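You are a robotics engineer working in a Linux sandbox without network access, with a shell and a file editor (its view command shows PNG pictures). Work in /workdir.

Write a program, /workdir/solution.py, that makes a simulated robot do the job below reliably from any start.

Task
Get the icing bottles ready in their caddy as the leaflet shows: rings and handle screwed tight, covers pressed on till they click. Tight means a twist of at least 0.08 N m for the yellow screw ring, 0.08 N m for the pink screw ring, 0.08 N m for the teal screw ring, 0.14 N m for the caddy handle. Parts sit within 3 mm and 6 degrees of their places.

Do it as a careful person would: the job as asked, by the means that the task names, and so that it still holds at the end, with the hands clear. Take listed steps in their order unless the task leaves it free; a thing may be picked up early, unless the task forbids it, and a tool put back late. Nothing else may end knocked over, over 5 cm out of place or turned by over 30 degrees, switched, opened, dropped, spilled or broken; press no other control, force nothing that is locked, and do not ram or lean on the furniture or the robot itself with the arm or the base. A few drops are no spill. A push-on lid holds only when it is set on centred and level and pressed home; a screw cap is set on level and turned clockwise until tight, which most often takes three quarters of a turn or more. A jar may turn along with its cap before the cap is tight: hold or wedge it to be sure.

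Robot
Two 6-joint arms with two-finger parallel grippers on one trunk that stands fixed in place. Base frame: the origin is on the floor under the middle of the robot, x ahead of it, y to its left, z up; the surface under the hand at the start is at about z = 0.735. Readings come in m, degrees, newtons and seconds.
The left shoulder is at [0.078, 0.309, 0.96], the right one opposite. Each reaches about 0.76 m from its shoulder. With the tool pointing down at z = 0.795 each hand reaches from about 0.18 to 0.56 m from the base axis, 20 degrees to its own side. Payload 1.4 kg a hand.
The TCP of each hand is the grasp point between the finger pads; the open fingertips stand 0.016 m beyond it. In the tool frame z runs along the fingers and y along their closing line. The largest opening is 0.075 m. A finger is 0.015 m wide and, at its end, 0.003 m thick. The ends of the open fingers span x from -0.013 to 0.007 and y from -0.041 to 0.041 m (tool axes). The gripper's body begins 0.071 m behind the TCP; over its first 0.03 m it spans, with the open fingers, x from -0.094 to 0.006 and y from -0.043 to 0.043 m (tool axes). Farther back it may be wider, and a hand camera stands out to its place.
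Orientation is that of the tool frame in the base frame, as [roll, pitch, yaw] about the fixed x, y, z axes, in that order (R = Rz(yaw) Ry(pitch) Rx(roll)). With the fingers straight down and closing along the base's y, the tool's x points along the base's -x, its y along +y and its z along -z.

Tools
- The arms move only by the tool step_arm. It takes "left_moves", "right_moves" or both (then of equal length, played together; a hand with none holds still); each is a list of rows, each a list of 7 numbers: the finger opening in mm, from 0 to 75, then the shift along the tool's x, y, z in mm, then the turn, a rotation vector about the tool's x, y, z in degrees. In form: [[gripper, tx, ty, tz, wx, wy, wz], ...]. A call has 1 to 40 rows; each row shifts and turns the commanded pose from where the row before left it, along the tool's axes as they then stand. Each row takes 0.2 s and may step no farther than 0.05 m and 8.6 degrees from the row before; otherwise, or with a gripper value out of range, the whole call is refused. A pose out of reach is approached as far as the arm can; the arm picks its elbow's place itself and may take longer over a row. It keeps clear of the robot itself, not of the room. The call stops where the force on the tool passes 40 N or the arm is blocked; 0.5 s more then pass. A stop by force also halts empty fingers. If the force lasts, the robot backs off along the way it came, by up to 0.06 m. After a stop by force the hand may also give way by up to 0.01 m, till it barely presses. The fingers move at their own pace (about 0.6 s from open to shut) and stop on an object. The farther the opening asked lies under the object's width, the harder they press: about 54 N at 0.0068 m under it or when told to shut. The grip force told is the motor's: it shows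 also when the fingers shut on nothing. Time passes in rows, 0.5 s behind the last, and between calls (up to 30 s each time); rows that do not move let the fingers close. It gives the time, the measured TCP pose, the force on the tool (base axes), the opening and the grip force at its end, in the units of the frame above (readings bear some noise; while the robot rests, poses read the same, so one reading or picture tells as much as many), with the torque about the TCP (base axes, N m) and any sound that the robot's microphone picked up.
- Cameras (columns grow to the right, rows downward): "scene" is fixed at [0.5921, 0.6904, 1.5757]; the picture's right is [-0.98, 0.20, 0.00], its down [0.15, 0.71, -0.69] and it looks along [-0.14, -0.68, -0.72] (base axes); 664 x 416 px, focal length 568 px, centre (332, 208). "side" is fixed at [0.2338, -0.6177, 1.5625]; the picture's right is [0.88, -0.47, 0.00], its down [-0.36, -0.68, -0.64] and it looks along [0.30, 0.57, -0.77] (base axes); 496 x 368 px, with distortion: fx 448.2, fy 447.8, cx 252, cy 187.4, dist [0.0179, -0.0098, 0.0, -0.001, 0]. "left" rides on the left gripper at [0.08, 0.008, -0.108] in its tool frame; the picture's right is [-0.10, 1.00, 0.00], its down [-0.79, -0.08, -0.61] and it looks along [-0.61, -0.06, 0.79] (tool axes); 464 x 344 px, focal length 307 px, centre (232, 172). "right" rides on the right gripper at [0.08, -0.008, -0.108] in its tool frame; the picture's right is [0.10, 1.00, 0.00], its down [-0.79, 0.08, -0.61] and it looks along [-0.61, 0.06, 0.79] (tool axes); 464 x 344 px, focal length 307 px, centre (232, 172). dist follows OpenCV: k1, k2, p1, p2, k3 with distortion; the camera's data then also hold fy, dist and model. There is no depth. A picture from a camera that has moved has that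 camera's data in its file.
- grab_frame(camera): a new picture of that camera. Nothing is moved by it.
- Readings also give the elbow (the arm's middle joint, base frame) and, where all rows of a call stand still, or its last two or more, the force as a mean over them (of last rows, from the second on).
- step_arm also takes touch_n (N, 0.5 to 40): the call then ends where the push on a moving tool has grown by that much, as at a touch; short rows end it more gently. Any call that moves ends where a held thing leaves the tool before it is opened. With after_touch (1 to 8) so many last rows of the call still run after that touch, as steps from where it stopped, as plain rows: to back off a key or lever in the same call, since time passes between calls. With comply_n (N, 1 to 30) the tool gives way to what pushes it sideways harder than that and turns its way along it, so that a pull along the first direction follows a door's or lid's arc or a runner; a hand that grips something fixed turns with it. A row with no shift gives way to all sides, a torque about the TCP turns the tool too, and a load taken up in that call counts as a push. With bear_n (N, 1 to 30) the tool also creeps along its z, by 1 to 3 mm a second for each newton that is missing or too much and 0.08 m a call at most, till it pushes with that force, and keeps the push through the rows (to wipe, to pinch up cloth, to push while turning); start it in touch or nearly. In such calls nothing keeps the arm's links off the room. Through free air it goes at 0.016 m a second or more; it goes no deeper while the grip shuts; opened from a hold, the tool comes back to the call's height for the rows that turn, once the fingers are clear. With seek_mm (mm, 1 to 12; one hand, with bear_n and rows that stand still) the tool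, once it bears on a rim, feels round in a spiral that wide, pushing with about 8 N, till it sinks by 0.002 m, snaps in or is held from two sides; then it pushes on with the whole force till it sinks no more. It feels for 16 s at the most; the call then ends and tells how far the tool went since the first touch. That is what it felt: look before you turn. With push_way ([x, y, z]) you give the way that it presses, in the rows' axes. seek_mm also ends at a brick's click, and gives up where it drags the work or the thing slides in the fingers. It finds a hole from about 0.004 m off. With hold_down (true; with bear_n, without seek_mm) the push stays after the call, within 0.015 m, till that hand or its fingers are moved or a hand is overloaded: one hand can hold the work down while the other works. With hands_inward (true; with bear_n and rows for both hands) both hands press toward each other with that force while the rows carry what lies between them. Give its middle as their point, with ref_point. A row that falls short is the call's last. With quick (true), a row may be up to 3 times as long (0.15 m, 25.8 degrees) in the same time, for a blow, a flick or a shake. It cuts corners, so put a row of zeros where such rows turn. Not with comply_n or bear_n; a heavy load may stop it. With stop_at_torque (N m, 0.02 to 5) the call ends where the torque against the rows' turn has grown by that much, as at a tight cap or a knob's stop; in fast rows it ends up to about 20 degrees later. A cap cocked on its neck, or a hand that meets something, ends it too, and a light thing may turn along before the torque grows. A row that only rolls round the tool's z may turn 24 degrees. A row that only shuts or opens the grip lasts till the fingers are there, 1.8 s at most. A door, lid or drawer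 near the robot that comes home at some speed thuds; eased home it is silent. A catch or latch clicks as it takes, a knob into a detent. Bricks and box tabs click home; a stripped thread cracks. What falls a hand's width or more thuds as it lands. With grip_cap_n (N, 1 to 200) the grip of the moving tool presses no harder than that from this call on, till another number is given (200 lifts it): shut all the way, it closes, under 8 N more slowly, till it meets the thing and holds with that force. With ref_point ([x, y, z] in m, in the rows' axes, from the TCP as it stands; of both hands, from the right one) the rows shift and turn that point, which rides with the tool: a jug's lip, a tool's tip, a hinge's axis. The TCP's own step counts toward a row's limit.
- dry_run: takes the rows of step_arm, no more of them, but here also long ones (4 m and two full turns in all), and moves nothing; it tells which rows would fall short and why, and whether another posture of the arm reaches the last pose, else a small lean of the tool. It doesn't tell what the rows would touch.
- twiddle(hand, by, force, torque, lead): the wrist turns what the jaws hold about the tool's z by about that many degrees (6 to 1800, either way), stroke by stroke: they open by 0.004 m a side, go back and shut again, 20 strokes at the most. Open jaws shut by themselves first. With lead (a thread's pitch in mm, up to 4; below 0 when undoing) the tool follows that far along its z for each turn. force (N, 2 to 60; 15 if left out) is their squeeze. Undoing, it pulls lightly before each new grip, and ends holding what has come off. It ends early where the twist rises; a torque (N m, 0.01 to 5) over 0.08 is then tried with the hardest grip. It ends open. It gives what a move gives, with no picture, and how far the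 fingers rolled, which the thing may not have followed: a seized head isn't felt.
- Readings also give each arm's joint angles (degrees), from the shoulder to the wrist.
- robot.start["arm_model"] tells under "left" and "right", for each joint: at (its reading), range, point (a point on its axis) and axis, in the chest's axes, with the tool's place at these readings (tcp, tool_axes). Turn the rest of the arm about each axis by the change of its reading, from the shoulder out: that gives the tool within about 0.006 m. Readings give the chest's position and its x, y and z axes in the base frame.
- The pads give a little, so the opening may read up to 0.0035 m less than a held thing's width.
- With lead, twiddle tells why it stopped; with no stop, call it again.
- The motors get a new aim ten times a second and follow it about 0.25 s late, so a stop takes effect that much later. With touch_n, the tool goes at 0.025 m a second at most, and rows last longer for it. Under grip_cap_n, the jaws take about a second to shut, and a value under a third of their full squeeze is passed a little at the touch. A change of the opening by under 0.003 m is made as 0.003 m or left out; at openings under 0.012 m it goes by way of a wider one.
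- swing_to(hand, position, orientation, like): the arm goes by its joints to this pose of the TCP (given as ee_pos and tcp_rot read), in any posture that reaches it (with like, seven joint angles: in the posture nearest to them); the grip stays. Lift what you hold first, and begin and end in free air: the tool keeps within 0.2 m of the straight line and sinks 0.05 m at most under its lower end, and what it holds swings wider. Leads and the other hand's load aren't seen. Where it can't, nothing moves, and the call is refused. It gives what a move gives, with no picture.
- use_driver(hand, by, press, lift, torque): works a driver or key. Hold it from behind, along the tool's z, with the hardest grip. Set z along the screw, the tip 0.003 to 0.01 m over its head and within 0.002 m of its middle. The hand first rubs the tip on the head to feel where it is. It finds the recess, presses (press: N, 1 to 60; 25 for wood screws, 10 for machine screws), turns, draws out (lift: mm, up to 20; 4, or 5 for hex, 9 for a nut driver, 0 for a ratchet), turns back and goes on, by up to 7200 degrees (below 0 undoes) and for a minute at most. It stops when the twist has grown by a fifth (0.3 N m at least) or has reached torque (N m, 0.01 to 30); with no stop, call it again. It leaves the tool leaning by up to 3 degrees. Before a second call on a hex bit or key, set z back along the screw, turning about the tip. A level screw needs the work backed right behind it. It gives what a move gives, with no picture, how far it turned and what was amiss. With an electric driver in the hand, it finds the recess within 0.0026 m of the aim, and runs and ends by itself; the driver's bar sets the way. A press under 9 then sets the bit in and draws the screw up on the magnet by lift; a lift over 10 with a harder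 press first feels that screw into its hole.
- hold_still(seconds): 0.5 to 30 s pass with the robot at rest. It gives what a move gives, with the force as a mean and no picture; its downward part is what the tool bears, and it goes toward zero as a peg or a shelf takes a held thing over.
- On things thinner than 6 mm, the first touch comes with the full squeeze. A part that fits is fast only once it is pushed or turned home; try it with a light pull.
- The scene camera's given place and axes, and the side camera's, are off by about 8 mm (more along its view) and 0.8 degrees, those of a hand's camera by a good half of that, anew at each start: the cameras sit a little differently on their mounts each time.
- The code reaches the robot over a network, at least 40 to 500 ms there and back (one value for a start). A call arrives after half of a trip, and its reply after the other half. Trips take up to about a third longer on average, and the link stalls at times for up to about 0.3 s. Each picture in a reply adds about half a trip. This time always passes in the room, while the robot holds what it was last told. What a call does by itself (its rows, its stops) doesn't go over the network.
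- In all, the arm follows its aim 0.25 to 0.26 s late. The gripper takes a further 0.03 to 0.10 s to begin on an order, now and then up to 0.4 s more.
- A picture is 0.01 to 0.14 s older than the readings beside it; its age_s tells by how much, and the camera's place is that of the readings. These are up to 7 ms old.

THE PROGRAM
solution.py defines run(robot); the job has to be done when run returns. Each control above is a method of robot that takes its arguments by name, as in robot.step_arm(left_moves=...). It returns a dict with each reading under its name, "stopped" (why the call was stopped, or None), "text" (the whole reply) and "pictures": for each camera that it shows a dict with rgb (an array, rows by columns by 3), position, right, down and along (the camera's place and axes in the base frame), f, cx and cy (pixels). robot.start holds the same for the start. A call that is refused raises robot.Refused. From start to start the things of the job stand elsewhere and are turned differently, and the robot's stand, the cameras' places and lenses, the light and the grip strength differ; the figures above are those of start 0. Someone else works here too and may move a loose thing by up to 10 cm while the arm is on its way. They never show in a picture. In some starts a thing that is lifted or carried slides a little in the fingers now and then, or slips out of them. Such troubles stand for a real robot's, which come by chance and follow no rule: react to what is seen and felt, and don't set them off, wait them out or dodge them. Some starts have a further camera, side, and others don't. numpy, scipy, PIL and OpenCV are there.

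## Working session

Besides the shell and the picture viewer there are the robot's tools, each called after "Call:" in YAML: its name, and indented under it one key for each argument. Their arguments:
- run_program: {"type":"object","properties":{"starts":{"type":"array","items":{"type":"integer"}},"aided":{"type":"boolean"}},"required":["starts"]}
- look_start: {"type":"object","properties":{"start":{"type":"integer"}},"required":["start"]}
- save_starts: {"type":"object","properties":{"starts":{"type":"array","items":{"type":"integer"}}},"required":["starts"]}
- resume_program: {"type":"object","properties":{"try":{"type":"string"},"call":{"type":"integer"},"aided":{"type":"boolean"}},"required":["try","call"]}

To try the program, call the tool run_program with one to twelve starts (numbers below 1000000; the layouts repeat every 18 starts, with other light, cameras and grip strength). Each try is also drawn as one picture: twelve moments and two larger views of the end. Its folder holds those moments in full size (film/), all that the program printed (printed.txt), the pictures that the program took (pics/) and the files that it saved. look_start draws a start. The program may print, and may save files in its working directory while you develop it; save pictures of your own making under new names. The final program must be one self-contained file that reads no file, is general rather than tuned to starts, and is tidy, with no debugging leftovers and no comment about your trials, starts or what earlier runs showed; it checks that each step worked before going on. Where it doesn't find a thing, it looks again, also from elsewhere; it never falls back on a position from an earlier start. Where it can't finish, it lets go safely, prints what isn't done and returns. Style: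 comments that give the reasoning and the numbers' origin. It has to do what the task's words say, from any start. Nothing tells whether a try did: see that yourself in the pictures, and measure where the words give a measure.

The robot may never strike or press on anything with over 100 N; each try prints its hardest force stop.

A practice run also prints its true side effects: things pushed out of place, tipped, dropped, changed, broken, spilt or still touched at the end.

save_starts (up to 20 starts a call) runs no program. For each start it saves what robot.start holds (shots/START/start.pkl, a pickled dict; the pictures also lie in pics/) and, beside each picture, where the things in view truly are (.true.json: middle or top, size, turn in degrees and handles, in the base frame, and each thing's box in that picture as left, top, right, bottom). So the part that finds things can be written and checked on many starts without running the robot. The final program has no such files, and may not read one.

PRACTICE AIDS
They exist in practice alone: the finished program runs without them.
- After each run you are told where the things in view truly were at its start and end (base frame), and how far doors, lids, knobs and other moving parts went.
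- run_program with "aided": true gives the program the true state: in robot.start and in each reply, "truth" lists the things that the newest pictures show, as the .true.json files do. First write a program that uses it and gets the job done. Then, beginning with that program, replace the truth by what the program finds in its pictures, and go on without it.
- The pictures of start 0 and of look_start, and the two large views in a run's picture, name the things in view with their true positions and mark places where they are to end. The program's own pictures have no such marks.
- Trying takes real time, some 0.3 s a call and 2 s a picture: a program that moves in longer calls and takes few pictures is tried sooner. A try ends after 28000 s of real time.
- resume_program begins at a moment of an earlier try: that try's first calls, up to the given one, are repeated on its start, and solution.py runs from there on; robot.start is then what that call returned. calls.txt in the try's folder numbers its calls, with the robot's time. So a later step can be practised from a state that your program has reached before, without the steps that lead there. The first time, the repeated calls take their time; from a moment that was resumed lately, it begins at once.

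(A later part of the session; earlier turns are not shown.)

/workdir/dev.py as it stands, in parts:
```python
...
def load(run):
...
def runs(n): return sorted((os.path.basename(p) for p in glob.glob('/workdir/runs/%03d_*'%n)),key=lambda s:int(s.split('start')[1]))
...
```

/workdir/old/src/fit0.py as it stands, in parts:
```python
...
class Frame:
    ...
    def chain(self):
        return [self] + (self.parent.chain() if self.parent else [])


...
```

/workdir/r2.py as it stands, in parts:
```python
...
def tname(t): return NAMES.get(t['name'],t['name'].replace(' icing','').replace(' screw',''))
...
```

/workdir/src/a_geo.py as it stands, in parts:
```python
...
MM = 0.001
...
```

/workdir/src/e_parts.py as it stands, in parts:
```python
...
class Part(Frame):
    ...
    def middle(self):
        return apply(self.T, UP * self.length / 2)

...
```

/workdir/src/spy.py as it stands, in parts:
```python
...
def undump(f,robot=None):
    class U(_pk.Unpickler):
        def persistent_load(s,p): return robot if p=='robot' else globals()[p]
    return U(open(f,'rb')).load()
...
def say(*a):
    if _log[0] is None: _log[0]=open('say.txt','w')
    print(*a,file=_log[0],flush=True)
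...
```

```bash
cd /workdir && cat src/f_find.py src/g_survey.py; cat ed.py r3.py r5.py
```

```text
# ---------------------------------------------------------------- finding parts in pictures

WORK_AREA = np.array([(0.12, -0.62), (0.86, 0.62)])


def shows(pic, look, uv):
    return pick(pic.map(look), uv) / 255 * ((uv > 0) & (uv < pic.size - 1)).all(-1)


def marks_seen(pic, part, poses):
    """For each of many poses, 0 to 1: how well the picture bears out the part's marks."""
    return np.mean([shows(pic, look, pic.project(apply(poses, points))[0]).mean(1) for look, points in part.marks], 0)


def patches(pic, part, rest):
    """Places on the table where a patch in the picture has the colour and about the size of the part."""
    look, points = part.marks[0]
    points = apply(RESTS[part.kind][rest][0], points)
    size = norm(points[:, None] - points).max()
    mask = cv2.morphologyEx((pic.map(look) > 128).astype(np.uint8), cv2.MORPH_CLOSE, np.ones((3, 3)))
    _, _, stats, centres = cv2.connectedComponentsWithStats(mask)
    places = pic.on_level(centres, TABLE_Z + points[:, Z].mean())
    depth = pic.project(places)[1]
    span = stats[:, 2:4].max(1) * depth / pic.f / size
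    good = ((stats[:, 4] >= 5) & (depth < 0.65) & (span > 0.35) & (span < 2.2)
            & (places[:, :2] > WORK_AREA[0]).all(1) & (places[:, :2] < WORK_AREA[1]).all(1))
    return places[good][in_sight(pic, places[good], pic.hiders)]


def guesses(pictures, part, rest, place):
    """The few spots near a place where the part's marks fit best, each turned in a clearly different way."""
    local, period = RESTS[part.kind][rest]
    points = apply(local, part.marks[0][1])
    centre = points.mean(0)
    far = max(norm((apply(local, marks) - centre)[:, :2]).max() for _, marks in part.marks)
    steps = np.linspace(-1, 1, 11) * (0.006 + 0.15 * norm(points - centre).max())
    x, y, yaw = grid(place[X] + steps, place[Y] + steps, np.arange(0, period * DEG + 1e-6, min(15 * DEG, 0.005 / far)))
    spots = shift(x, y, TABLE_Z) @ turn(Z, yaw) @ shift(*-centre[:2])
    score = np.mean([marks_seen(pic, part, spots @ local) for pic in pictures], 0)
    enough, period = max(0.35, score.max() - 0.12), max(period, 1) * DEG
    for _ in range(4):
        best = score.argmax()
        if score[best] >= enough:
            yield spots[best]
        score = score * (np.abs(wrap(yaw - yaw[best], period)) > period / 9)


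def proof(pic, part, support, others):
    """0 to 1: how well a picture agrees with the part's outline and with each of its marks, and shows the table round it."""
    P, N, _ = outline(pic, part, others)
    if len(P) < 16:
        return 0.0
    uv, depth = pic.project(apply(part.T, P))
    beyond = uv + N * np.maximum(4, 4 * MM * pic.f / depth)[:, None]
    bare = in_sight(pic, pic.on_level(beyond, TABLE_Z), [part] + list(others) + pic.hiders)
    ground = np.max([shows(pic, look, beyond) for look in ["table", "glare"] + ["brown"] * (part.kind == "brush")], 0)
    around = (ground[bare].sum() + 1) / (bare.sum() + 2)
    marks = [shows(pic, look, pic.project(apply(part.T, points))[0]).mean() + 0.05 for look, points in part.marks]
    return (support.mean() * np.prod(marks) ** (1 / len(marks))) ** 0.5 * around


def stands_free(pictures, part, others):
    """0 to 1: whether the pictures together show bare table all round a part. That tells small parts from bits of big things."""
    line = np.vstack([lathe([(radius + 7 * MM, TABLE_Z)], 24, (x, y)) for x, y, _, radius in carried(part.T, part.balls)])
    posts = [post for each in [part] + list(others) for post in each.posts]
    line = line[gap_to_posts(np.column_stack([line, 0 * line[:, X]])[:, None], posts) > 6 * MM]
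    bare = np.max([shows(pic, "table", pic.project(line)[0]) for pic in pictures], 0)
    return min(1, (bare.sum() + 1) / (0.9 * len(bare) + 1)) ** 2


def candidates(pictures, kind, colour, others, rests=(0,)):
    """Every distinct thing in the pictures that might be such a part, as (proof, part), the best first."""
    found, probe = [], Part(kind, colour)
    for rest in rests:
        seen = [(pic, place) for pic in pictures for place in patches(pic, probe, rest)
                if not any(covers(other, place) for other in others)]
        seen.sort(key=lambda entry: norm(entry[0].eye - entry[1]))
        while seen:
            same = [norm(place - seen[0][1]) < 0.012 + 0.1 * probe.width for _, place in seen]
            group = [entry for entry, near in zip(seen, same) if near][:3]
            seen = [entry for entry, near in zip(seen, same) if not near]
            for spot in guesses([pic for pic, _ in group], probe, rest, np.mean([place for _, place in group], 0)):
                part = Part(kind, colour).lay(spot, rest)
                fit([(pic, part) for pic, _ in group], others, (6, 3))
                views = [pic for pic in pictures if in_sight(pic, apply(part.T, part.marks[0][1]), pic.hiders).mean() > 0.5]
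                pairs = [(pic, part) for pic in sorted(views, key=lambda pic: norm(pic.eye - part.middle))[:6]]
                proofs = [proof(pic, part, support, others) for (pic, _), support in zip(pairs, fit(pairs, others, (3,)))]
                free = stands_free(views, part, others) if views and kind not in ("caddy", "bottle", "brush") else 1
                found.append((free * np.mean(sorted(proofs)[-2:] or 0), part))
    distinct = []
    for score, part in sorted(found, key=lambda entry: -entry[0]):
        if all(norm(part.middle - old.middle) > 0.018 for _, old in distinct):
            distinct.append((score, part))
    return distinct


def covers(part, place):
    """Whether a place lies within the part's footprint. The brush's includes the near end of its stand."""
    stand = 34 * MM * (part.kind == "brush" and part.rest == 0)
    return gap_to_posts(np.array([[place[X], place[Y], TABLE_Z, 0]]), part.posts) < stand


# ---------------------------------------------------------------- getting to know the robot and the table

# How far the joints' zeros differ from their readings (deg), judged from fits at many starts of the robot.
JOINT_ERRORS = np.radians([0.6, 0.5, 0.9, 1.8, 1.5, 2.5])
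KIT = ([("bottle", colour, 1) for colour in POCKETS] + [("brush", None, 1), ("handle", None, 1)]
       + [("ring", colour, 1) for colour in POCKETS] + [("cover", None, 3), ("nozzle", None, 3)])
# The least proof that counts as having found a part. Right finds mostly score twice this.
ENOUGH = {"caddy": 0.3, "bottle": 0.2, "brush": 0.17, "handle": 0.25, "ring": 0.33, "cover": 0.33, "nozzle": 0.3}
CELL = 4 * MM


def cells_in(low, high, spacing):
    return np.column_stack(grid(np.arange(low[X], high[X], spacing), np.arange(low[Y], high[Y], spacing), TABLE_Z))


def in_order(arm, postures):
    """The postures, each time the one nearest to where the arm is."""
    postures = list(postures)
    while postures:
        yield postures.pop(int(np.argmin([np.abs(q - arm.q).max() for q in postures])))


def covering_views(room, cells, count, used=()):
    """For each free arm, postures whose pictures together show the cells well, each from several places and none as in used."""
    x, y, z, heading, lean = grid(np.arange(0.2, 0.6, 0.05), np.arange(-0.5, 0.51, 0.06), (0.95, 0.99, 1.04),
                                  np.arange(-75, 76, 25) * DEG, np.arange(-40, 21, 15) * DEG)
    options, cameras = [], []
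    free = [arm for arm in room.arms if not arm.load]
    for arm in free:
        q = arm.chain.ik(shift(x, y, z) @ leaning(heading, lean))
        q = q[joint_room(q) > 5 * DEG]
        q = q[room.clearance(arm, q) > room.margin]
        options += [(arm, posture) for posture in q]
        cameras.append(arm.chain.fk(q) @ arm.camera.local)
    cameras = np.vstack(cameras)
    eyes, Q = cameras[:, :3, 3], apply(inv(cameras), cells)
    u, v = np.moveaxis(Q[..., :2] / np.maximum(Q[..., 2:], MM) * 307, -1, 0)
    # Shut fingers hide a wedge that begins 40 pixels above the picture's middle.
    worth = (np.abs(u) < 210) & (np.abs(v) < 150) & (np.abs(u) > 0.66 * (v + 65))
    worth = worth * ramp(-norm(Q), -0.55, -0.3) * ramp((eyes[:, Z:] - TABLE_Z) / norm(Q), 0.4, 0.7)
    need, fresh, chosen = np.ones(len(cells)), np.ones(len(eyes)), []
    for eye in used:
        fresh *= 0.5 + 0.5 * ramp(norm(eyes - eye), 0.02, 0.08)
    for _ in range(count):
        best = (worth @ need ** 2 * fresh).argmax()
        need *= 1 - 0.5 * worth[best]
        fresh *= 0.4 + 0.6 * ramp(norm(eyes - eyes[best]), 0.02, 0.1)
        chosen.append(options[best])
    return {arm: [q for owner, q in chosen if owner is arm] for arm in free}


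def look_over(room, cells, count, used=(), finger_pictures=None):
    """Pictures that show the cells. With finger_pictures, a few with the fingers apart are added to that list."""
    pictures = []
    for arm, postures in covering_views(room, cells, count, used).items():
        openings = [] if finger_pictures is None else [60 * MM, 12 * MM, 28 * MM, 44 * MM, FULL_OPENING]
        for q in in_order(arm, postures):
            room.travel(arm, q)
            if openings:
                arm.set_fingers(openings.pop())
                finger_pictures.append((arm.snap(), arm.tool))
            if arm.opening > 0:
                arm.set_fingers(0)
            pictures.append(arm.snap())
    return pictures


def look_round(room, arm, target):
    """Seven pictures of a place from postures that differ as much as they can in every joint."""
    q, eyes = room.views(arm, target, 100, np.arange(0.24, 0.45, 0.03))
    distance = norm(eyes - target)
    zenith = np.arccos((eyes - target)[:, Z] / distance)
    chosen = []
    for _ in range(7):
        novelty = np.min([np.abs(q - old).sum(1) for old in chosen], 0) if chosen else -2 * zenith
        chosen.append(q[(3 * distance - 0.7 * novelty + 4 * np.maximum(zenith - 55 * DEG, 0)).argmin()])
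    pictures = []
    for posture in in_order(arm, chosen):
        room.travel(arm, posture)
        pictures.append(arm.snap())
    return pictures


def caddy_in(pictures):
    """The caddy as the one picture that shows it best has it, or None."""
    found = [entry for pic in pictures for entry in candidates([pic], "caddy", None, [])[:1]]
    score, caddy = max(found, key=lambda entry: entry[0], default=(0, None))
    return caddy if score > ENOUGH["caddy"] else None


def adjust(room, pairs, others, reaches):
    """Fit the arms' and cameras' errors together with the parts' places."""
    for arm in room.arms:
        arm.chain.sigma = JOINT_ERRORS
        arm.camera.expect(2, 0.4)
    support = fit(pairs + room.finger_pairs, others, reaches)
    for arm in room.arms:
        arm.chain.sigma = np.zeros(6)
        arm.camera.expect()
    return support[:len(pairs)]


def sighting(pic, caddy):
    """The pixel at which the caddy's middle truly shows, from the shift of its outline that best encloses brown."""
    P, N, K = outline(pic, caddy)
    uv, N = pic.project(apply(caddy.T, P[K == 0]))[0], N[K == 0]
    moves = np.column_stack(grid(*[np.arange(-100, 101, 4)] * 2))
    score = sum(np.sign(inset) * shows(pic, "brown", uv - inset * N + moves[:, None]).sum(1) for inset in (-12, -5, 5, 12))
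    return pic.project(caddy.middle)[0] + moves[score.argmax()]


def adjust_roughly(room, views, caddy):
    """Bring the caddy's middle to where it shows. The joints may be off by more than a fit to edges can make up."""
    spot, seen = caddy.parent.local, np.array([sighting(pic, caddy) for pic in views])

    def misses(errors):
        for arm, own in zip(room.arms, errors[2:].reshape(2, 6)):
            arm.chain.correct(own * JOINT_ERRORS - arm.chain.zero)
        caddy.parent.local = shift(*errors[:2] * 0.03) @ spot
        # A sighting is good to about 4 pixels, or else quite wrong.
        miss = (np.array([pic.project(caddy.middle)[0] for pic in views]) - seen) / 4
        return np.r_[(miss / (1 + norm(miss)[:, None] ** 2) ** 0.25).ravel(), errors]

    misses(least_squares(misses, np.zeros(14)).x)


def calibrate(room, pictures):
    """Find the caddy, and from it how each arm's joints are off. Returns the caddy and its pictures."""
    for _ in range(3):
        caddy = caddy_in(pictures[::-1][:30])
        target = caddy.middle if caddy else np.array([0.5, 0, TABLE_Z])
        views = [pic for arm in room.arms for pic in look_round(room, arm, target)]
        caddy, pictures = caddy_in(views), pictures + views
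        if caddy:
            adjust_roughly(room, views, caddy)
            adjust_roughly(room, views, caddy)
            caddy = caddy_in(views)
        if caddy:
            caddy.parent.expect((30, 30, 0.3), (0, 0, 8))
            support = adjust(room, [(pic, caddy) for pic in views], (), (20, 14, 10, 6, 6, 3, 2))
            if np.median(np.reshape([s.mean() if len(s) else 0 for s in support], (2, -1)), 1).min() > 0.27:
                caddy.parent.expect((4, 4, 0.3), (0, 0, 3))
                return caddy, views
    raise Trouble("the caddy was not found")


def best_views(pictures, part, others, count):
    seen = [pic for pic in pictures if in_sight(pic, part.middle[None], pic.hiders + [p for p in others if p is not part])[0]]
    return sorted(seen, key=lambda pic: norm(pic.eye - part.middle))[:count]


def find_kit(pictures, caddy):
    """The parts that the pictures show, the names of those they don't, and the places of finds that are in doubt."""
    parts, missing, doubtful = [caddy], [], []
    for kind, colour, count in KIT:
        # Things of another kit lie farther off, so of two likely finds the one nearer to the caddy is preferred.
        found = sorted(((score - max(0, norm(part.middle - caddy.middle) - 0.42), part)
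                        for score, part in candidates(pictures, kind, colour, parts)), key=lambda entry: -entry[0])
        scores = [score for score, _ in found] + [0] * (count + 1)
        if scores[count - 1] < 1.25 * max(ENOUGH[kind], scores[count]):
            doubtful += [part.middle for _, part in found[count - 1:count + 1]]
        say('  kit', kind, colour, ' '.join('%.2f' % s for s in scores[:count + 1]))
        taken = [part for score, part in found[:count] if score > ENOUGH[kind]]
        parts += taken
        missing += [Part(kind, colour).name] * (count - len(taken))
    return parts, missing, doubtful


def map_table(room, pictures):
    """Note where the table is free, and put posts where something stands that is no part of the job."""
    cells = cells_in(*WORK_AREA, CELL)
    shape = len(set(cells[:, X])), len(set(cells[:, Y]))
    bare = np.zeros(len(cells))
    for pic in pictures:
        uv, depth = pic.project(cells)
        bare = np.maximum(bare, shows(pic, "table", uv) * (depth > 0.1) * (depth < 0.7))
    posts = [post for part in room.parts if part.kind != "brush" for post in part.posts]
    under_parts = gap_to_posts(np.column_stack([cells, 0 * bare])[:, None], posts) < 10 * MM
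    free = cv2.morphologyEx(((bare > 0.6) | under_parts).reshape(shape).astype(np.uint8), cv2.MORPH_CLOSE, np.ones((3, 3)))
    _, labels, stats, _ = cv2.connectedComponentsWithStats(cv2.morphologyEx(free, cv2.MORPH_OPEN, np.ones((5, 5))))
    free = (labels == 1 + stats[1:, 4].argmax()).astype(np.uint8)
    room.free_table = CELL * cv2.distanceTransform(np.pad(free, 1), cv2.DIST_L2, 5)[1:-1, 1:-1]
    table = cv2.fillConvexPoly(0 * free, cv2.convexHull(cv2.findNonZero(np.uint8(room.free_table > 0.025))), 1)
    clutter = cv2.morphologyEx(cv2.dilate(table, np.ones((5, 5))) * (1 - free), cv2.MORPH_OPEN, np.ones((3, 3)))
    room.fixtures = []
    for contour in cv2.findContours(clutter, cv2.RETR_EXTERNAL, cv2.CHAIN_APPROX_SIMPLE)[0]:
        corners = WORK_AREA[0] + CELL * cv2.boxPoints(cv2.minAreaRect(contour))[:, ::-1]
        short, long = sorted(corners[[1, 3]] - corners[0], key=norm)
        middle, half = corners.mean(0), (long - unit(long) * norm(short) * 0.8) / 2
        # The leaflets lie behind the far wall. Of the rest the brush's stand is the tallest near the parts, at 36 mm.
        if middle[X] < 0.72:
            room.fixtures.append((*(middle - half), *(middle + half), norm(short) / 2 + CELL / 2, TABLE_Z + 0.038))


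def survey(room):
    """Calibrate, find every part and map the table."""
    cells, room.finger_pairs = cells_in((0.2, -0.5), (0.79, 0.51), 0.03), []
    pictures = look_over(room, cells, 18, finger_pictures=room.finger_pairs)
    for arm in room.arms:
        own = [pic for pic in pictures if pic.frame.frame is arm.camera]
        arm.gain = white_balance(own)
        for pic in own:
            pic.gain = np.float32(arm.gain)
    fit(room.finger_pairs, reaches=(30, 20, 12, 8, 5, 3, 2))
    caddy, views = calibrate(room, pictures)
    pictures += views
    for attempt in range(4):
        with held_fast(pic.frame.parent for pic in pictures):
            room.parts, missing, doubtful = find_kit(pictures, caddy)
        if attempt == 3 or not missing and (attempt or not doubtful):
            break
        if doubtful:
            pictures += look_over(room, np.array(doubtful), len(doubtful) + 2, [pic.eye for pic in pictures])
        if missing:
            pictures += look_over(room, cells, 10, [pic.eye for pic in pictures])
    pairs = [(pic, part) for part in room.parts for pic in best_views(pictures, part, room.parts, 14 if part is caddy else 5)]
    adjust(room, pairs, room.parts, (4, 3, 2))
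    map_table(room, pictures)
    room.margin = 25 * MM
    return missing


def sub(f,*pairs):
    p=f'/workdir/src/{f}.py'; s=open(p).read()
    for a,b in zip(pairs[::2],pairs[1::2]):
        assert s.count(a)==1,(f,s.count(a),a[:80]); s=s.replace(a,b)
    open(p,'w').write(s)
def fn(f,start,end,new):
    """replace from the line that starts with `start` up to (not incl.) the one that starts with `end` (None: end of file)"""
    p=f'/workdir/src/{f}.py'; s=open(p).read(); assert s.count('\n'+start)==1,(f,start,s.count('\n'+start))
    i=s.index('\n'+start)+1; j=len(s) if end is None else s.index('\n'+end,i)+1
    open(p,'w').write(s[:i]+new+s[j:])
from r2 import *
import time
def room_of(s,robot=None):
    fs=sorted(glob.glob(f'/workdir/runs/*_start{s}/ck00_*'))
    if fs: room=undump(fs[-1],robot)
    else:
        room,pics=undump(f'/workdir/runs/011_start{s}/survey.pkl',robot); room.doubts=[]; map_table(room,pics); room.margin=0.025
    room.parts=[Part(p.kind,p.colour).lay(p.parent.local,p.rest) for p in room.parts]
    for a,b in zip(room.arms,room.arms[::-1]): a.partner=b; a.goal=None; a.bad_goals=[]; a.sure=True
    return room
def virtual(room):
    out=[]
    for seat in seats_in_order(room.parts):
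        p=seat.part; s=p.kind[:2]+':'; t=time.time()
        try:
            for k in range(4):
                P=Plan(room,p,seat); a=P.arm; lean=lambda T:np.arccos(-T[2,2])/DEG
                if k==0: s+='%.1f '%P.cost
                s+='%s%.0f'%(a.hand[0],lean(P.tool))+('w%.0f'%(P.width/MM) if p.kind in('handle',) or P.width>0.03 and p.kind=='cover' else ''); a.load=p; a.width=P.width; p.attach(Frame(shift(*PADS),Frame(P.tool)),inv(P.tool@shift(*PADS))@p.T)
                P=Plan(room,p,seat); a.load=None; s+='>%.0f'%lean(P.tool)
                if P.rest is None: break
                s+='s%d '%P.rest; p.lay(P.then@inv(RESTS[p.kind][P.rest][0]),P.rest)
        except Trouble as e: s+='FAIL'
        for a in room.arms: a.load=None
        p.attach(seat,np.eye(4)); out.append(s+(' (%.0fs)'%(time.time()-t) if time.time()-t>15 else ''))
    return out
if __name__=='__main__':
  for s in sys.argv[1:]:
    print(s,' | '.join(virtual(room_of(s))[3:]),flush=True)
from r3 import *
os.chdir('/workdir/tmp'); f=Fake(G,0); f.truth=None; f.r['time_s']=0; f.seen={}
room=room_of(sys.argv[1],f) if len(sys.argv)<4 else undump(glob.glob('/workdir/runs/%s/ck%02d_*'%(sys.argv[2],int(sys.argv[3])))[0],f); f.adopt(room)
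def examine(room,pictures,parts,reaches=None):
    pairs=[(p,b) for b in parts for p in pictures]; fit(pairs,room.parts,()); return {p:1 for p in parts}
G['examine']=examine; _fit=G['fit']; G['fit']=lambda pairs,others=(),reaches=():_fit(pairs,others,())
def grip(arm,width,sq): arm.set_fingers(width); return True
G['grip']=grip; f.r.update({h+'_grip_force':0 for h in('left','right')}); G['dump']=lambda *a:0; f.r['heard']='snap'
_sf=Arm.set_fingers
def set_fingers(arm,opening,**k): _sf(arm,arm.width if arm.load and opening==0 else opening,**k)
Arm.set_fingers=set_fingers
_stroke=G['stroke']
def stroke(arm,seat,angle):
    f.r[arm.hand+'_wrist_torque']=[0,0,0.5*(seat.turned>seat.thread)]; return _stroke(arm,seat,angle)
G['stroke']=stroke; G['Room']=lambda r:room; G['survey']=lambda r:[]; G['_log'][0]=open('/workdir/tmp/say%s.txt'%sys.argv[1],'w')
t=time.time(); G['_run'](f); print(f.t,f.n,time.time()-t)
```

```bash
cd /workdir && ls runs/019_start108 | head -40; sed -n 1,70p runs/019_start108/say.txt | cut -c1-200
```

```text
cal.pkl
calls.txt
ck00_131.pkl
ck01_206.pkl
ck02_249.pkl
ck03_298.pkl
ck04_344.pkl
ck05_386.pkl
ck06_432.pkl
ck07_564.pkl
ck08_697.pkl
ck09_808.pkl
ck10_845.pkl
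ck11_880.pkl
ck12_915.pkl
ck13_1083.pkl
ev.pkl
ev2.pkl
film
film.png
fits
log.pkl
pics
precal.pkl
printed.txt
say.txt
solution.py
survey errors - - - - - - - - - - - - - - -
== step 0 pink bottle t 216 call 131
pick pink bottle left lean 36 cost 2.3 rest None
   fit@135 bot 0.05(151) fix [-0.0 -0.2 -0.1] | err -
TROUBLE the pink bottle is not where it was [None, None] -
  find pink bottle [('0.35', 0, array([642.5,  82.2, 785.9])), ('0.10', 1, array([671.3,  64.3, 757.0])), ('0.06', 1, array([676.6, 102.8, 757.0]))] -
pick pink bottle left lean 36 cost 2.4 rest None
   fit@154 bot 0.13(184) fix [-0.2 -0.6  0.0] | err -
TROUBLE the hand was stopped on its way to the pink bottle: stopped in row 7 (left hand): the arm was blocked (hand on something outside); the commanded pose is now the measured one ['stopped in row 7
pick pink bottle left lean 40 cost 2.4 rest None
   fit@161 bot 0.28(146) fix [-0.3  0.4 -1.3] | err -
   fit@163 bot 0.39(166) fix [-1.1  0.1 -1.6] | err -
   fit@165 bot 0.49(223) fix [-0.9  0.2 -1.2] | err -
  at [ 2.1 -1.6  5.3] [-2.9  0.2 -0.1]
  grip width 43.7 of 44.0 force 26.4
   fit@169 bot 0.51(227) fix [ 0.0 -0.0  0.0] | err -
  in hand [-5.1 -0.0 -3.5 -0.3 -0.7  0.4] width 43.7 0.50
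  lead 3 [1.4 1.3 0.9 0.9]
  watch d 0.33 angle 60 az -127 elev 10 shown 1.00 arm 0.0 cost 5.8
  watch d 0.30 angle 87 az -87 elev 16 shown 1.00 arm 0.0 cost 4.3
   fit@182 bot 0.30(104)/0.55(104)/0.50(227) cad 0.38(370)/0.33(397)/0.30(44) fix [-0.4  0.0 -0.6] [ 0.1 -0.7  1.1] [ 1.4 -0.0  0.6] | err -
  in hand [-4.6  0.0 -4.1 -0.3 -1.2  0.3] width 43.7 0.46
  over [-2.7 -0.2 21.4 -1.2 -0.0 -0.2]
   fit@188 bot 0.50(102)/0.49(105)/0.35(226) cad 0.34(389)/0.36(355)/0.44(59) fix [ 0.4 -0.4  0.7] [-0.6  0.3 -0.1] [ 0.1 -0.9 -0.4] | err -
  in hand [-4.8 -0.1 -4.6 -0.1 -0.5  0.4] width 43.7 0.41
  over [-3.9 -0.0 10.7  0.1  0.5 -0.2]
   fit@193 bot 0.47(105)/0.40(102)/0.55(227) cad 0.37(348)/0.31(382)/0.58(92) fix [-0.5  0.2 -0.0] [ 0.2 -0.6  0.8] [ 1.0 -0.4 -0.6] | err -
  in hand [-4.9  0.0 -3.8 -0.4 -0.9  0.2] width 43.7 0.49
  over [-0.5  0.2  7.6 -0.3 -0.1  0.3]
  slid [ 1.1 -0.5 10.7  0.6  0.5 -0.3] [ 1.0  0.4 -1.5] -
  entered [ 0.1 -0.6  0.3 -0.0 -0.2 -0.1] [-0.7 -0.3 -1.9] -
   fit@202 bot 0.53(53)/0.36(58)/0.52(177) cad 0.30(352)/0.29(340)/0.38(162) fix [ 0.3 -0.3  0.4] [-0.9  0.4  0.2] [-0.0 -0.4 -0.1] | err -
  in hand [-4.4  0.0 -4.1 -0.3 -0.7  0.3] width 43.7 0.48
  seen [ 1.2 -0.9  0.5  0.2 -0.1  0.6]
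  watch d 0.29 angle 88 az -87 elev 12 shown 1.00 arm 0.0 cost 3.2
   fit@206 bot 0.39(122)/0.31(153) cad 0.32(340)/0.00(0) fix [-0.4 -0.2  0.3] [-0.2 -0.1 -1.3] | err -
  final [ 2.0 -0.3  0.1  0.0 -0.1  0.2] 0.34 -
== step 1 yellow bottle t 378 call 206
pick yellow bottle left lean 12 cost 0.8 rest None
   fit@211 bot 0.40(208) fix [-0.1 -0.2 -1.1] | err -
   fit@213 bot 0.45(238) fix [-0.2  0.1 -1.2] | err -
   fit@215 bot 0.40(258) fix [-0.2 -0.0 -1.1] | err -
  at [ 1.4 -0.1  2.7] [0.0 0.1 0.9]
  grip width 43.7 of 44.0 force 26.8
   fit@220 bot 0.45(237) fix [-0.0 -0.0 -0.0] | err -
  in hand [-1.9 -0.0 -2.6 -0.5 -0.5  0.3] width 43.7 0.44
  lead 3 [0.5 0.5 0.5 0.4]
  watch d 0.30 angle 70 az -117 elev 16 shown 1.00 arm 0.0 cost 4.6
  watch d 0.30 angle 89 az -77 elev 16 shown 1.00 arm 0.0 cost 3.9
   fit@231 bot 0.35(108)/0.40(121)/0.47(238) cad 0.39(312)/0.39(332)/0.56(312) fix [-1.0  0.2 -0.4] [-0.4 -0.9  0.2] [ 1.6 -0.8  0.2] | err -
  in hand [-1.5  0.1 -3.0 -0.6 -0.4 -0.1] width 43.7 0.42
  over [-4.2  1.7 21.0 -0.4  0.5  0.2]
   fit@237 bot 0.45(118)/0.44(107)/0.30(238) cad 0.40(309)/0.38(283)/0.57(325) fix [-0.1 -0.6 -0.1] [-0.5  0.2 -0.0] [0.4 0.4 0.4] | err -
  in hand [-1.2  0.0 -4.0 -0.4 -0.6 -0.1] width 43.7 0.37
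  over [-0.8 -0.4 10.2 -0.3  0.3  0.0]
  slid [ 2.2 -0.9 10.3  0.6  0.4 -0.3] [ 1.0 -0.5 -2.0] -
  entered [ 1.5 -0.5  0.6  0.0  0.1 -0.0] [-0.9  1.0 -2.1] -
   fit@245 bot 0.36(53)/0.44(66)/0.43(196) cad 0.36(263)/0.34(287)/0.54(325) fix [-0.7 -0.2 -0.7] [ 0.1 -0.5  0.3] [ 0.5 -0.5 -0.7] | err -
  in hand [-1.3  0.1 -3.0 -0.6 -0.0 -0.4] width 43.7 0.42
  seen [ 0.4 -0.5  0.7  0.5  0.1  0.3]
  watch d 0.30 angle 68 az -116 elev 11 shown 1.00 arm 0.0 cost 3.6
   fit@249 bot 0.36(118)/0.58(196) cad 0.33(287)/0.57(305) fix [ 0.1 -0.1  0.3] [ 0.1 -0.2 -0.8] | err -
  final [ 0.5 -0.6  0.7  0.4 -0.1 -0.1] 0.49 -
== step 2 teal bottle t 449 call 249
pick teal bottle left lean 12 cost 0.9 rest None
   fit@253 bot 0.35(212) fix [ 0.0 -0.1 -0.9] | err -
   fit@255 bot 0.34(236) fix [-0.2  0.1 -0.9] | err -
   fit@257 bot 0.37(259) fix [ 0.0  0.0 -0.5] | err -
  at [ 1.4 -0.6  2.0] [0.0 0.0 0.0]
  grip width 43.7 of 44.0 force 27.9
```

```bash
cd /workdir && for f in runs/01[789]_start*/say.txt; do echo -n "$(dirname $f | cut -c6-) "; grep -A3 '^pick .* bottle' $f | awk '/^pick/{printf " | L%s ",$6} /fit@/{printf "%s ",$3}'; echo; done
```

```text
018_start1  | L24 0.50(177) 0.50(191) 0.45(249)  | L24 0.35(176) 0.39(201) 0.46(252)  | L28 0.32(178) 0.36(189) 0.43(251)  | L24 0.31(175) 0.30(186) 0.34(249) 
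018_start10  | L20 0.27(226) 0.31(246) 0.25(295)  | L16 0.29(201) 0.31(213) 0.27(257)  | L32 0.31(165) 0.07(184)  | L36 0.33(160) 0.36(176) 0.44(247) 
018_start13  | L12 0.28(233) 0.29(244) 0.23(271)  | L12 0.32(233) 0.31(235) 0.31(256)  | L4 0.32(234) 0.34(249) 0.35(260) 
018_start14  | L24 0.26(176) 0.26(194) 0.42(251)  | L24 0.28(179) 0.33(197) 0.42(252)  | L4 0.42(236) 0.44(249) 0.46(266)  | L4 0.40(240) 0.40(240) 0.31(258) 
018_start15  | L56 0.31(146) 0.32(155) 0.43(205)  | L16 0.34(200) 0.33(213) 0.30(267)  | L16 0.27(200) 0.21(217) 0.24(260) 
018_start16  | L32 0.47(166) 0.42(182) 0.39(255)  | L20 0.28(189) 0.28(203) 0.35(262)  | L12 0.54(211) 0.49(243) 0.41(264) 
018_start17  | L28 0.27(165) 0.27(180) 0.38(256)  | L32 0.25(157) 0.27(177) 0.38(256)  | L60 0.41(146) 0.39(146) 0.47(193)  | L12 0.30(210) 0.30(219) 0.23(264) 
018_start2  | L32 0.39(162) 0.38(181) 0.46(249)  | L12 0.48(235) 0.46(240) 0.41(257)  | L28 0.36(173) 0.34(190) 0.41(250)  | L28 0.34(179) 0.37(188) 0.35(250) 
018_start4  | L52 0.34(135) 0.42(149) 0.44(212)  | L28 0.34(168) 0.36(184) 0.46(250)  | L64 0.26(132) 0.53(172) 0.51(179) 
018_start5  | L12 0.40(232) 0.36(249) 0.31(274)  | L12 0.41(215) 0.40(237) 0.40(254)  | L44 0.37(144) 0.41(160) 0.43(243) 
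018_start7  | L20 0.54(227) 0.55(245) 0.41(305)  | L16 0.38(199) 0.39(211) 0.41(258)  | L24 0.36(178) 0.34(194) 0.34(257) 
018_start8  | L16 0.36(230) 0.34(249) 0.26(291)  | L12 0.38(207) 0.37(230) 0.36(260)  | L56 0.31(135) 0.35(143) 0.53(205) 
019_start100  | L20 0.45(231) 0.45(249) 0.34(309)  | L16 0.36(197) 0.39(210) 0.35(261)  | L32 0.37(164) 0.39(185) 0.47(255) 
019_start102  | L52 0.14(140)  | L52 0.12(140) 0.16(157) 0.37(223)  | L4 0.39(249) 0.38(249) 0.35(268)  | L16 0.29(189) 0.26(210) 0.31(263) 
019_start103  | L12 0.36(235) 0.37(247) 0.30(275)  | L12 0.44(233) 0.43(238) 0.36(257)  | L4 0.43(235) 0.43(251) 0.46(262) 
019_start104  | L24 0.24(183) 0.25(198) 0.38(256)  | L12 0.28(236) 0.28(240) 0.33(261)  | L4 0.35(241) 0.35(242) 0.25(263) 
019_start105  | L56 0.35(138) 0.43(154) 0.54(205)  | L16 0.44(200) 0.41(233) 0.37(255)  | L16 0.28(198) 0.27(208) 0.30(254) 
019_start107  | L28 0.29(168) 0.29(185) 0.38(257)  | L60 0.26(135) 0.39(146) 0.47(189)  | L12 0.30(207) 0.27(220) 0.22(266) 
019_start108  | L36 0.05(151)  | L36 0.13(184)  | L40 0.28(146) 0.39(166) 0.49(223)  | L12 0.40(208) 0.45(238) 0.40(258)  | L12 0.35(212) 0.34(236) 0.37(259) 
019_start109  | L24 0.52(171) 0.49(187) 0.45(260)  | L24 0.28(169) 0.30(190) 0.41(256)  | L24 0.40(170) 0.35(191) 0.41(262) 
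019_start110  | L32 0.30(164) 0.30(178) 0.38(252)  | L24 0.35(171) 0.30(194) 0.35(257)  | L12 0.48(209) 0.46(228) 0.38(263) 
019_start111  | L20 0.45(190) 0.42(205) 0.40(257)  | L8 0.36(237) 0.33(238) 0.30(261)  | L8 0.43(235) 0.42(238) 0.42(260) 
```

```bash
cd /workdir && cat mont.py | head -20; python3 - <<'E'
import cv2,numpy as np
fs=['runs/019_start108/fits/%04d_0.jpg'%n for n in (135,154,161)]
import glob,re
t=open('runs/019_start102/say.txt').read().split('\n')[:14]
print('\n'.join(l[:200] for l in t))
ns=[int(x) for x in re.findall(r'fit@(\d+)','\n'.join(t))][:3]
fs+=['runs/019_start102/fits/%04d_0.jpg'%n for n in ns]
ims=[cv2.resize(cv2.imread(f),None,fx=.65,fy=.65,interpolation=cv2.INTER_AREA) for f in fs]
cv2.imwrite('tmp/m.png',np.vstack([np.hstack(ims[:3]),np.hstack(ims[3:])]))
E
```

```text
import sys, numpy as np
from PIL import Image, ImageDraw
def mont(files, cols, out, scale=1, labels=None):
    ims=[Image.open(f).convert('RGB') if isinstance(f,str) else Image.fromarray(f) for f in files]
    ims=[im.resize((int(im.width*scale),int(im.height*scale)),Image.LANCZOS) for im in ims]
    w=max(i.width for i in ims); h=max(i.height for i in ims)
    rows=(len(ims)+cols-1)//cols
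    M=Image.new('RGB',(w*cols,h*rows))
    for k,im in enumerate(ims):
        d=ImageDraw.Draw(im)
        lab=labels[k] if labels else (files[k][-30:] if isinstance(files[k],str) else str(k))
        d.text((3,3),lab,fill=(255,0,0))
        M.paste(im,((k%cols)*w,(k//cols)*h))
    M.save(out)
if __name__=='__main__':
    mont(sys.argv[4:],int(sys.argv[2]),sys.argv[1],float(sys.argv[3]))
survey errors - - - - - - - - - - - - - - -
== step 0 teal bottle t 180 call 114
pick teal bottle right lean 52 cost 3.8 rest None
   fit@118 bot 0.14(140) fix [-0.0 -0.2  0.2] | err -
TROUBLE the teal bottle is not where it was [None, None] -
  find teal bottle [('0.34', 0, array([627.8,  27.8, 785.8])), ('0.13', 1, array([650.2,   7.6, 757.0])), ('0.06', 1, array([657.9,  48.9, 757.0]))] -
pick teal bottle right lean 52 cost 3.5 rest None
   fit@137 bot 0.12(140) fix [ 0.2 -0.1 -0.2] | err -
   fit@139 bot 0.16(157) fix [ 0.3 -0.1  0.2] | err -
   fit@141 bot 0.37(223) fix [-1.2 -0.1 -0.7] | err -
  at [3.4 1.2 7.1] [-0.2 -1.1 -0.7]
  grip width 43.9 of 44.0 force 27.9
   fit@147 bot 0.38(203) fix [ 0.0 -0.0 -0.0] | err -
  in hand [-5.9  0.1 -3.4  0.5 -1.5 -0.9] width 43.9 0.37
```

View /workdir/tmp/m.png

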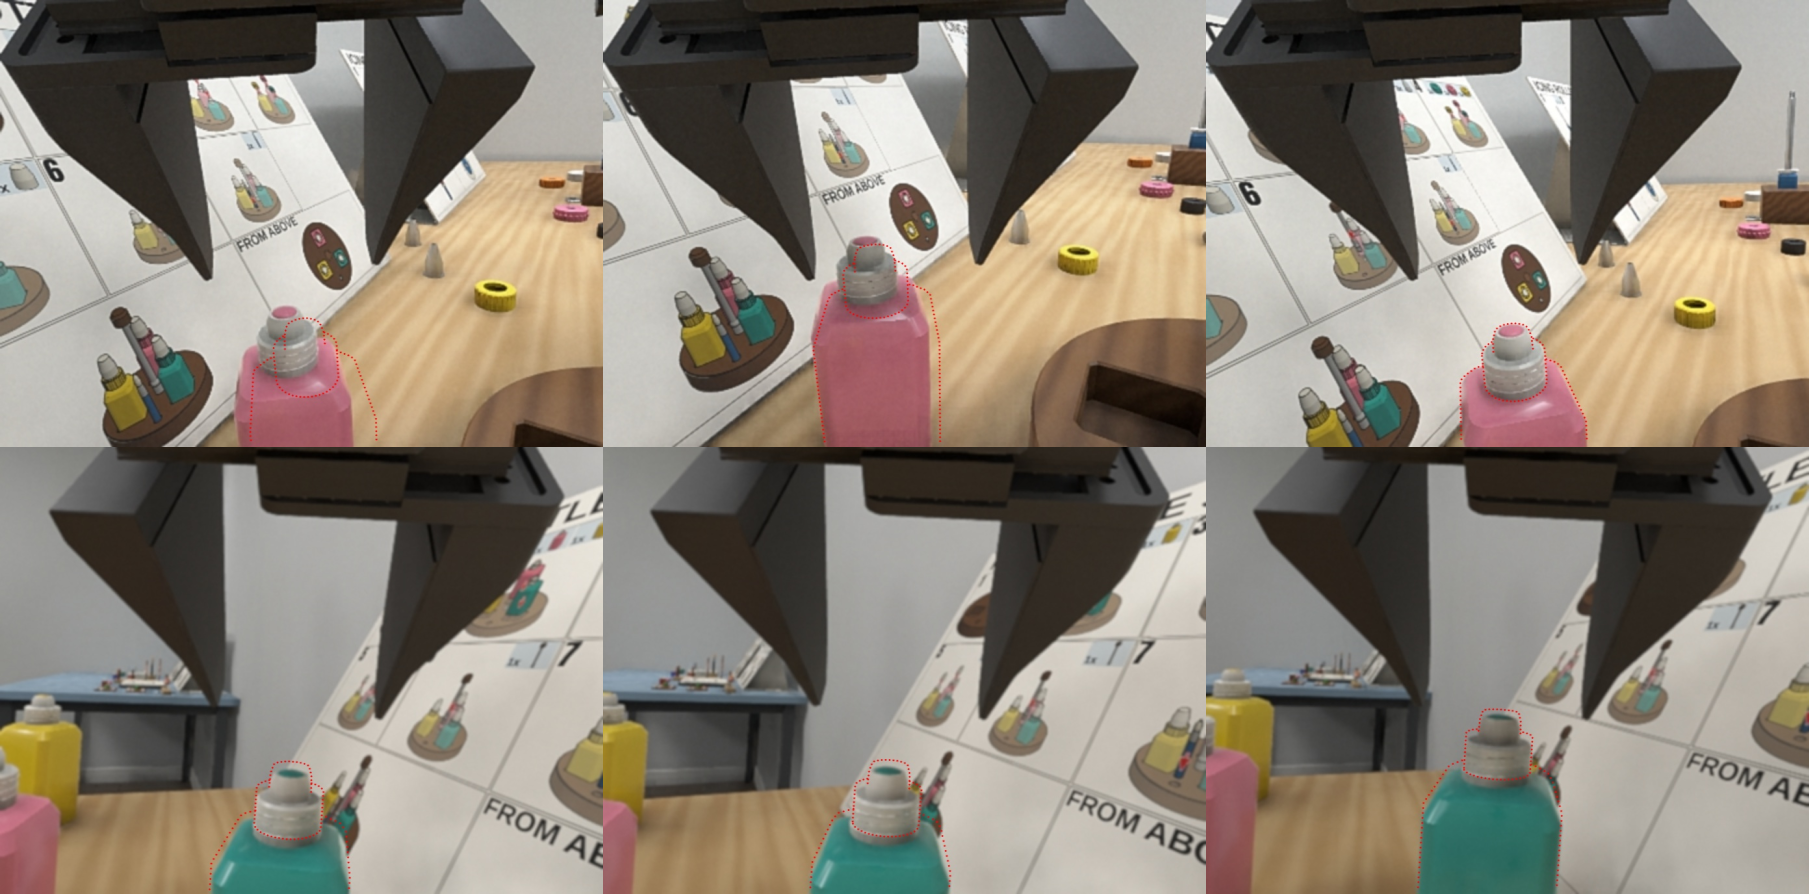

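```bash
cd /workdir && cat dev.py r2.py replay.py | head -90; ls shots | tr '\n' ' '; ls shots/0 shots/0/pics; cat runs/019_start108/printed.txt | head; cat tmp/u10_0.txt | tail -5
```

```text
import pickle,sys,json,glob,os
os.environ.setdefault('OMP_NUM_THREADS','1')
import numpy as np, cv2
from PIL import Image
from mont import mont
np.set_printoptions(precision=3,suppress=True,linewidth=170)
def lib(*names):
    g={'__name__':'sol'}
    for f in sorted(glob.glob('/workdir/src/[a-z]_*.py'))+['/workdir/src/%s.py'%n for n in names]: exec(compile(open(f).read(),f,'exec'),g)
    return g
def load(run):
    out=[]
    with open(f'/workdir/runs/{run}/log.pkl','rb') as f:
        try:
            while True: out.append(pickle.load(f))
        except (EOFError,pickle.UnpicklingError): pass
    files={}
    for p in sorted(glob.glob(f'/workdir/runs/{run}/pics/*.png'),key=lambda p:int(os.path.basename(p).split('_')[0])): files.setdefault(p.split('_')[-1][:-4],[]).append(p)
    for x in out:
        if x[0] not in('note','refused'):
            for c,d in x[2].get('pictures',{}).items():
                if files.get(c): d['file']=files[c].pop(0)
    return out
def with_rgb(run,r):
    r=dict(r); r['pictures']={c:dict(d,rgb=np.array(Image.open(d['file']).convert('RGB'))) for c,d in r.get('pictures',{}).items()}
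    return r
def runs(n): return sorted((os.path.basename(p) for p in glob.glob('/workdir/runs/%03d_*'%n)),key=lambda s:int(s.split('start')[1]))
def overlay(G,pic,bodies,others=(),box=None,out=640,flip=True,gamma=1.0,focus=None,pad=24):
    pts=[];foc=[]; box=tuple(box) if isinstance(box,np.ndarray) else box
    for b in bodies:
        P,N,K=G['outline'](pic,b,others)
        if len(P):
            pts.append(pic.project(G['apply'](b.T,P))[0])
            if focus is None or b in focus: foc.append(pts[-1])
    pts=np.vstack(pts) if pts else np.zeros((0,2))
    if box=='auto' and foc:
        foc=np.vstack(foc); lo,hi=foc.min(0),foc.max(0); m=(lo+hi)/2; w=max(hi-lo)+pad; box=(m[0]-w/2,m[1]-w/2,w,w)
    if box is None or box=='auto': box=(0,0,*pic.size)
    s=out/box[2]
    M=np.array([[s,0,-box[0]*s],[0,s,-box[1]*s]])
    im=cv2.warpAffine(np.ascontiguousarray((255*(pic.rgb/255.)**gamma).astype('uint8')),M,(out,int(box[3]*s)),flags=cv2.INTER_CUBIC)
    for p in pts:
        q=(p-box[:2])*s
        if np.abs(q).max()<5000: cv2.circle(im,(int(q[0]*16),int(q[1]*16)),12,(255,0,0),-1,cv2.LINE_AA,4)
    return np.ascontiguousarray(im[::-1,::-1]) if flip else im
from replay import *
G=lib('spy','go'); globals().update({k:v for k,v in G.items() if not k.startswith('__') and k not in('load','runs')})
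NAMES={'bottle caddy':'caddy','piping nozzle':'nozzle','nozzle cover':'cover','caddy handle':'handle','nozzle brush':'brush'}
def tname(t): return NAMES.get(t['name'],t['name'].replace(' icing','').replace(' screw',''))
def topview(room,s=2):
    im=cv2.resize(np.dstack([(room.free_table>0)*120+np.minimum(room.free_table*1500,100)]*3).astype('uint8'),None,fx=s,fy=s,interpolation=cv2.INTER_NEAREST)
    px=lambda x,y:(int((y-WORK_AREA[0,1])/CELL*s),int((x-WORK_AREA[0,0])/CELL*s))
    for posts,c in((room.fixtures,(255,0,0)),([p for q in room.parts for p in q.posts],(0,0,255))):
        for p in posts: cv2.line(im,px(*p[:2]),px(*p[2:4]),c,max(1,int(2*p[4]/CELL*s)))
    return np.ascontiguousarray(im[::-1,::-1])
if __name__=='__main__':
  ims=[]
  for run in runs(11):
    if not os.path.exists(f'runs/{run}/survey.pkl'): continue
    room,pics=undump(f'runs/{run}/survey.pkl'); tr=load(run)[0][2]['truth']
    print(run[9:],' '.join('%s%.1f'%(p.kind[0],min([norm(p.middle[:2]-t['centre'][:2])/MM for t in tr if tname(t)==p.name] or [-1])) for p in room.parts))
    map_table(room,pics); ims.append(topview(room))
  mont(ims[:6],2,'tmp/p.png')
from fake import *
class Replay:
    """answers with a run's logged replies; strict=False lets the arguments differ"""
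    class Refused(Exception): pass
    class End(BaseException): pass
    def __init__(s,run,skip=0):
        s.run=run; s.L=[x for x in load(run) if x[0]!='note']; s.start=s.last=with_rgb(run,s.L[0][2]); s.i=skip; s.truth=s.start.get('truth'); s.off=None
    @property
    def n(s): return s.i
    def note(s,*a): pass
    def __getattr__(s,name):
        if name.startswith('_'): raise AttributeError(name)
        def call(**k):
            s.i+=1
            if s.i>=len(s.L): raise s.End('log ends')
            n,a,r=s.L[s.i]
            if n=='refused': raise s.Refused(r[1])
            if n!=name or set(a)!=set(k): raise s.End(f'call {s.i}: {name} {list(k)} but logged {n} {list(a)}')
            if 'time_s' in r: s.last=r
            if name=='grab_frame' and r.get('truth'): s.truth=r['truth']
            return with_rgb(s.run,r)
        return call
0 1 10 11 12 13 14 15 16 17 2 200 201 202 203 204 205 206 207 208 209 210 211 212 213 214 215 216 217 218 219 220 221 222 223 224 225 226 227 228 229 230 231 232 233 234 235 236 237 238 239 3 4 5 6 7 8 9 shots/0:
pics
start.pkl

shots/0/pics:
000_left.json
000_left.png
000_left.true.json
000_right.json
000_right.png
000_right.true.json
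000_scene.json
000_scene.png
000_scene.true.json
000_side.json
000_side.png
000_side.true.json
Done: every part is in its place, screwed tight or clicked on.
```

```bash
cd /workdir && cat > w1.py <<'E'
from r2 import *
def truth(s):
    T={}
    for f in glob.glob(f'shots/{s%18}/pics/*.true.json'):
        j=json.load(open(f)); j=j if isinstance(j,list) else j.get('things',j)
        for t in j: T[t['name'],tuple(np.round(t['centre'],3))]=t
    return list(T.values())
if __name__=='__main__':
  for run in runs(19):
    s=int(run.split('start')[1]); fs=glob.glob(f'runs/{run}/ck00*')
    if not fs: continue
    room=undump(fs[0]); tr=truth(s); out=[]
    for p in room.parts[:4]:
        c=[t for t in tr if tname(t)==p.name]
        out.append('%s %s'%(p.name[:3],((p.middle[:2]-c[0]['centre'][:2])/MM) if c else '-'))
    print(s,*out, np.degrees(room.arms[0].chain.zero),np.degrees(room.arms[1].chain.zero))
E
python3 w1.py; sed -n 1,200p runs/019_start108/calls.txt | sed -n '130,162p' | cut -c1-160
```

```text
100 cad [-0.2  1.6] pin [-1.0  1.1] yel [-0.5  2.1] tea [-1.1  1.4] [-1.1  0.1 -0.3  0.4 -3.2  2.3] [ 0.5 -0.4 -0.1  1.1  1.1 -4.6]
102 cad [-0.2  0.6] pin [-0.1  1.0] yel [-0.4  0.7] tea [0.6 0.9] [-0.5 -0.1 -0.9 -1.1 -2.1  2.9] [ 0.2 -0.0  0.0  0.3  0.6 -2.4]
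103 cad [-0.1  0.7] pin [-0.4  0.6] yel [-0.2  1.1] tea [-0.2  0.8] [-0.1  0.1 -0.9 -2.0  0.3  2.7] [ 0.2 -0.2  0.1 -1.0  1.1  3.4]
104 cad [-0.5 -0.0] pin [ 1.4 -0.8] yel [ 0.5 -0.1] tea [1.0 0.0] [ 0.3  0.2 -1.0  1.2  0.1  1.3] [-0.2  0.3 -0.3  2.4 -0.5 -0.7]
105 cad [ 0.3 -0.1] pin [0.8 0.1] yel [1.5 0.4] tea [0.5 0.4] [ 0.0 -0.0 -1.2 -1.8 -0.6  1.1] [ 0.1  0.1 -0.5  2.0  0.5  0.3]
107 cad [-0.1  0.2] pin [-0.5 -0.4] yel [0.4 0.5] tea [-0.6 -0.2] [-0.0 -0.0 -0.2  0.9 -0.2  3.7] [-0.6  0.0 -0.2  1.2 -1.9 -0.1]
108 cad [-0.6  0.2] pin [-0.1  0.1] yel [ 0.3 -0.1] tea [-0.0  0.6] [-0.9  0.0  0.0  3.6 -2.2 -1.7] [-0.0 -0.1  0.6 -0.1  0.1  3.0]
109 cad [-0.5 -0.4] pin [ 0.2 -0.8] yel [-0.9 -0.5] tea [-0.8 -0.6] [ 0.3 -0.2  0.4  1.6  0.4  1.5] [-0.2  0.3 -0.7  1.0 -0.4  1.0]
110 cad [-0.1 -0.1] pin [ 0.3 -0.5] yel [0.4 0.1] tea [ 0.6 -0.2] [-0.4  0.1 -0.1  0.6 -0.9 -0.9] [ 0.1 -0.1 -0.1 -1.2  0.1  0.5]
111 cad [-0.8  1.0] pin [-0.3  0.7] yel [-1.3  0.0] tea [-0.3  0.3] [ 0.4  0.1 -0.6  0.4  0.4  3.8] [ 0.5  0.4 -0.3  3.4  1.5 -0.7]
130 215.6 s hold_still
131 215.6 s grab_frame
132 251.6 s step_arm
133 252.7 s hold_still
134 253.7 s hold_still
135 253.8 s grab_frame
136 255.9 s step_arm
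137 258.7 s step_arm
138 259.8 s hold_still
139 261.3 s step_arm
140 261.4 s grab_frame
141 266.4 s step_arm
142 269.6 s step_arm
143 269.7 s grab_frame
144 273.5 s step_arm
145 274.5 s hold_still
146 274.6 s grab_frame
147 279.4 s step_arm
148 280.4 s hold_still
149 280.5 s grab_frame
150 286.9 s step_arm
151 289.0 s step_arm
152 290.1 s hold_still
153 291.1 s hold_still
154 291.2 s grab_frame
155 293.7 s step_arm
156 294.5 s swing_to
157 297.3 s step_arm
158 299.5 s step_arm
159 301.4 s step_arm
160 302.5 s hold_still
161 302.6 s grab_frame
162 304.6 s step_arm
```

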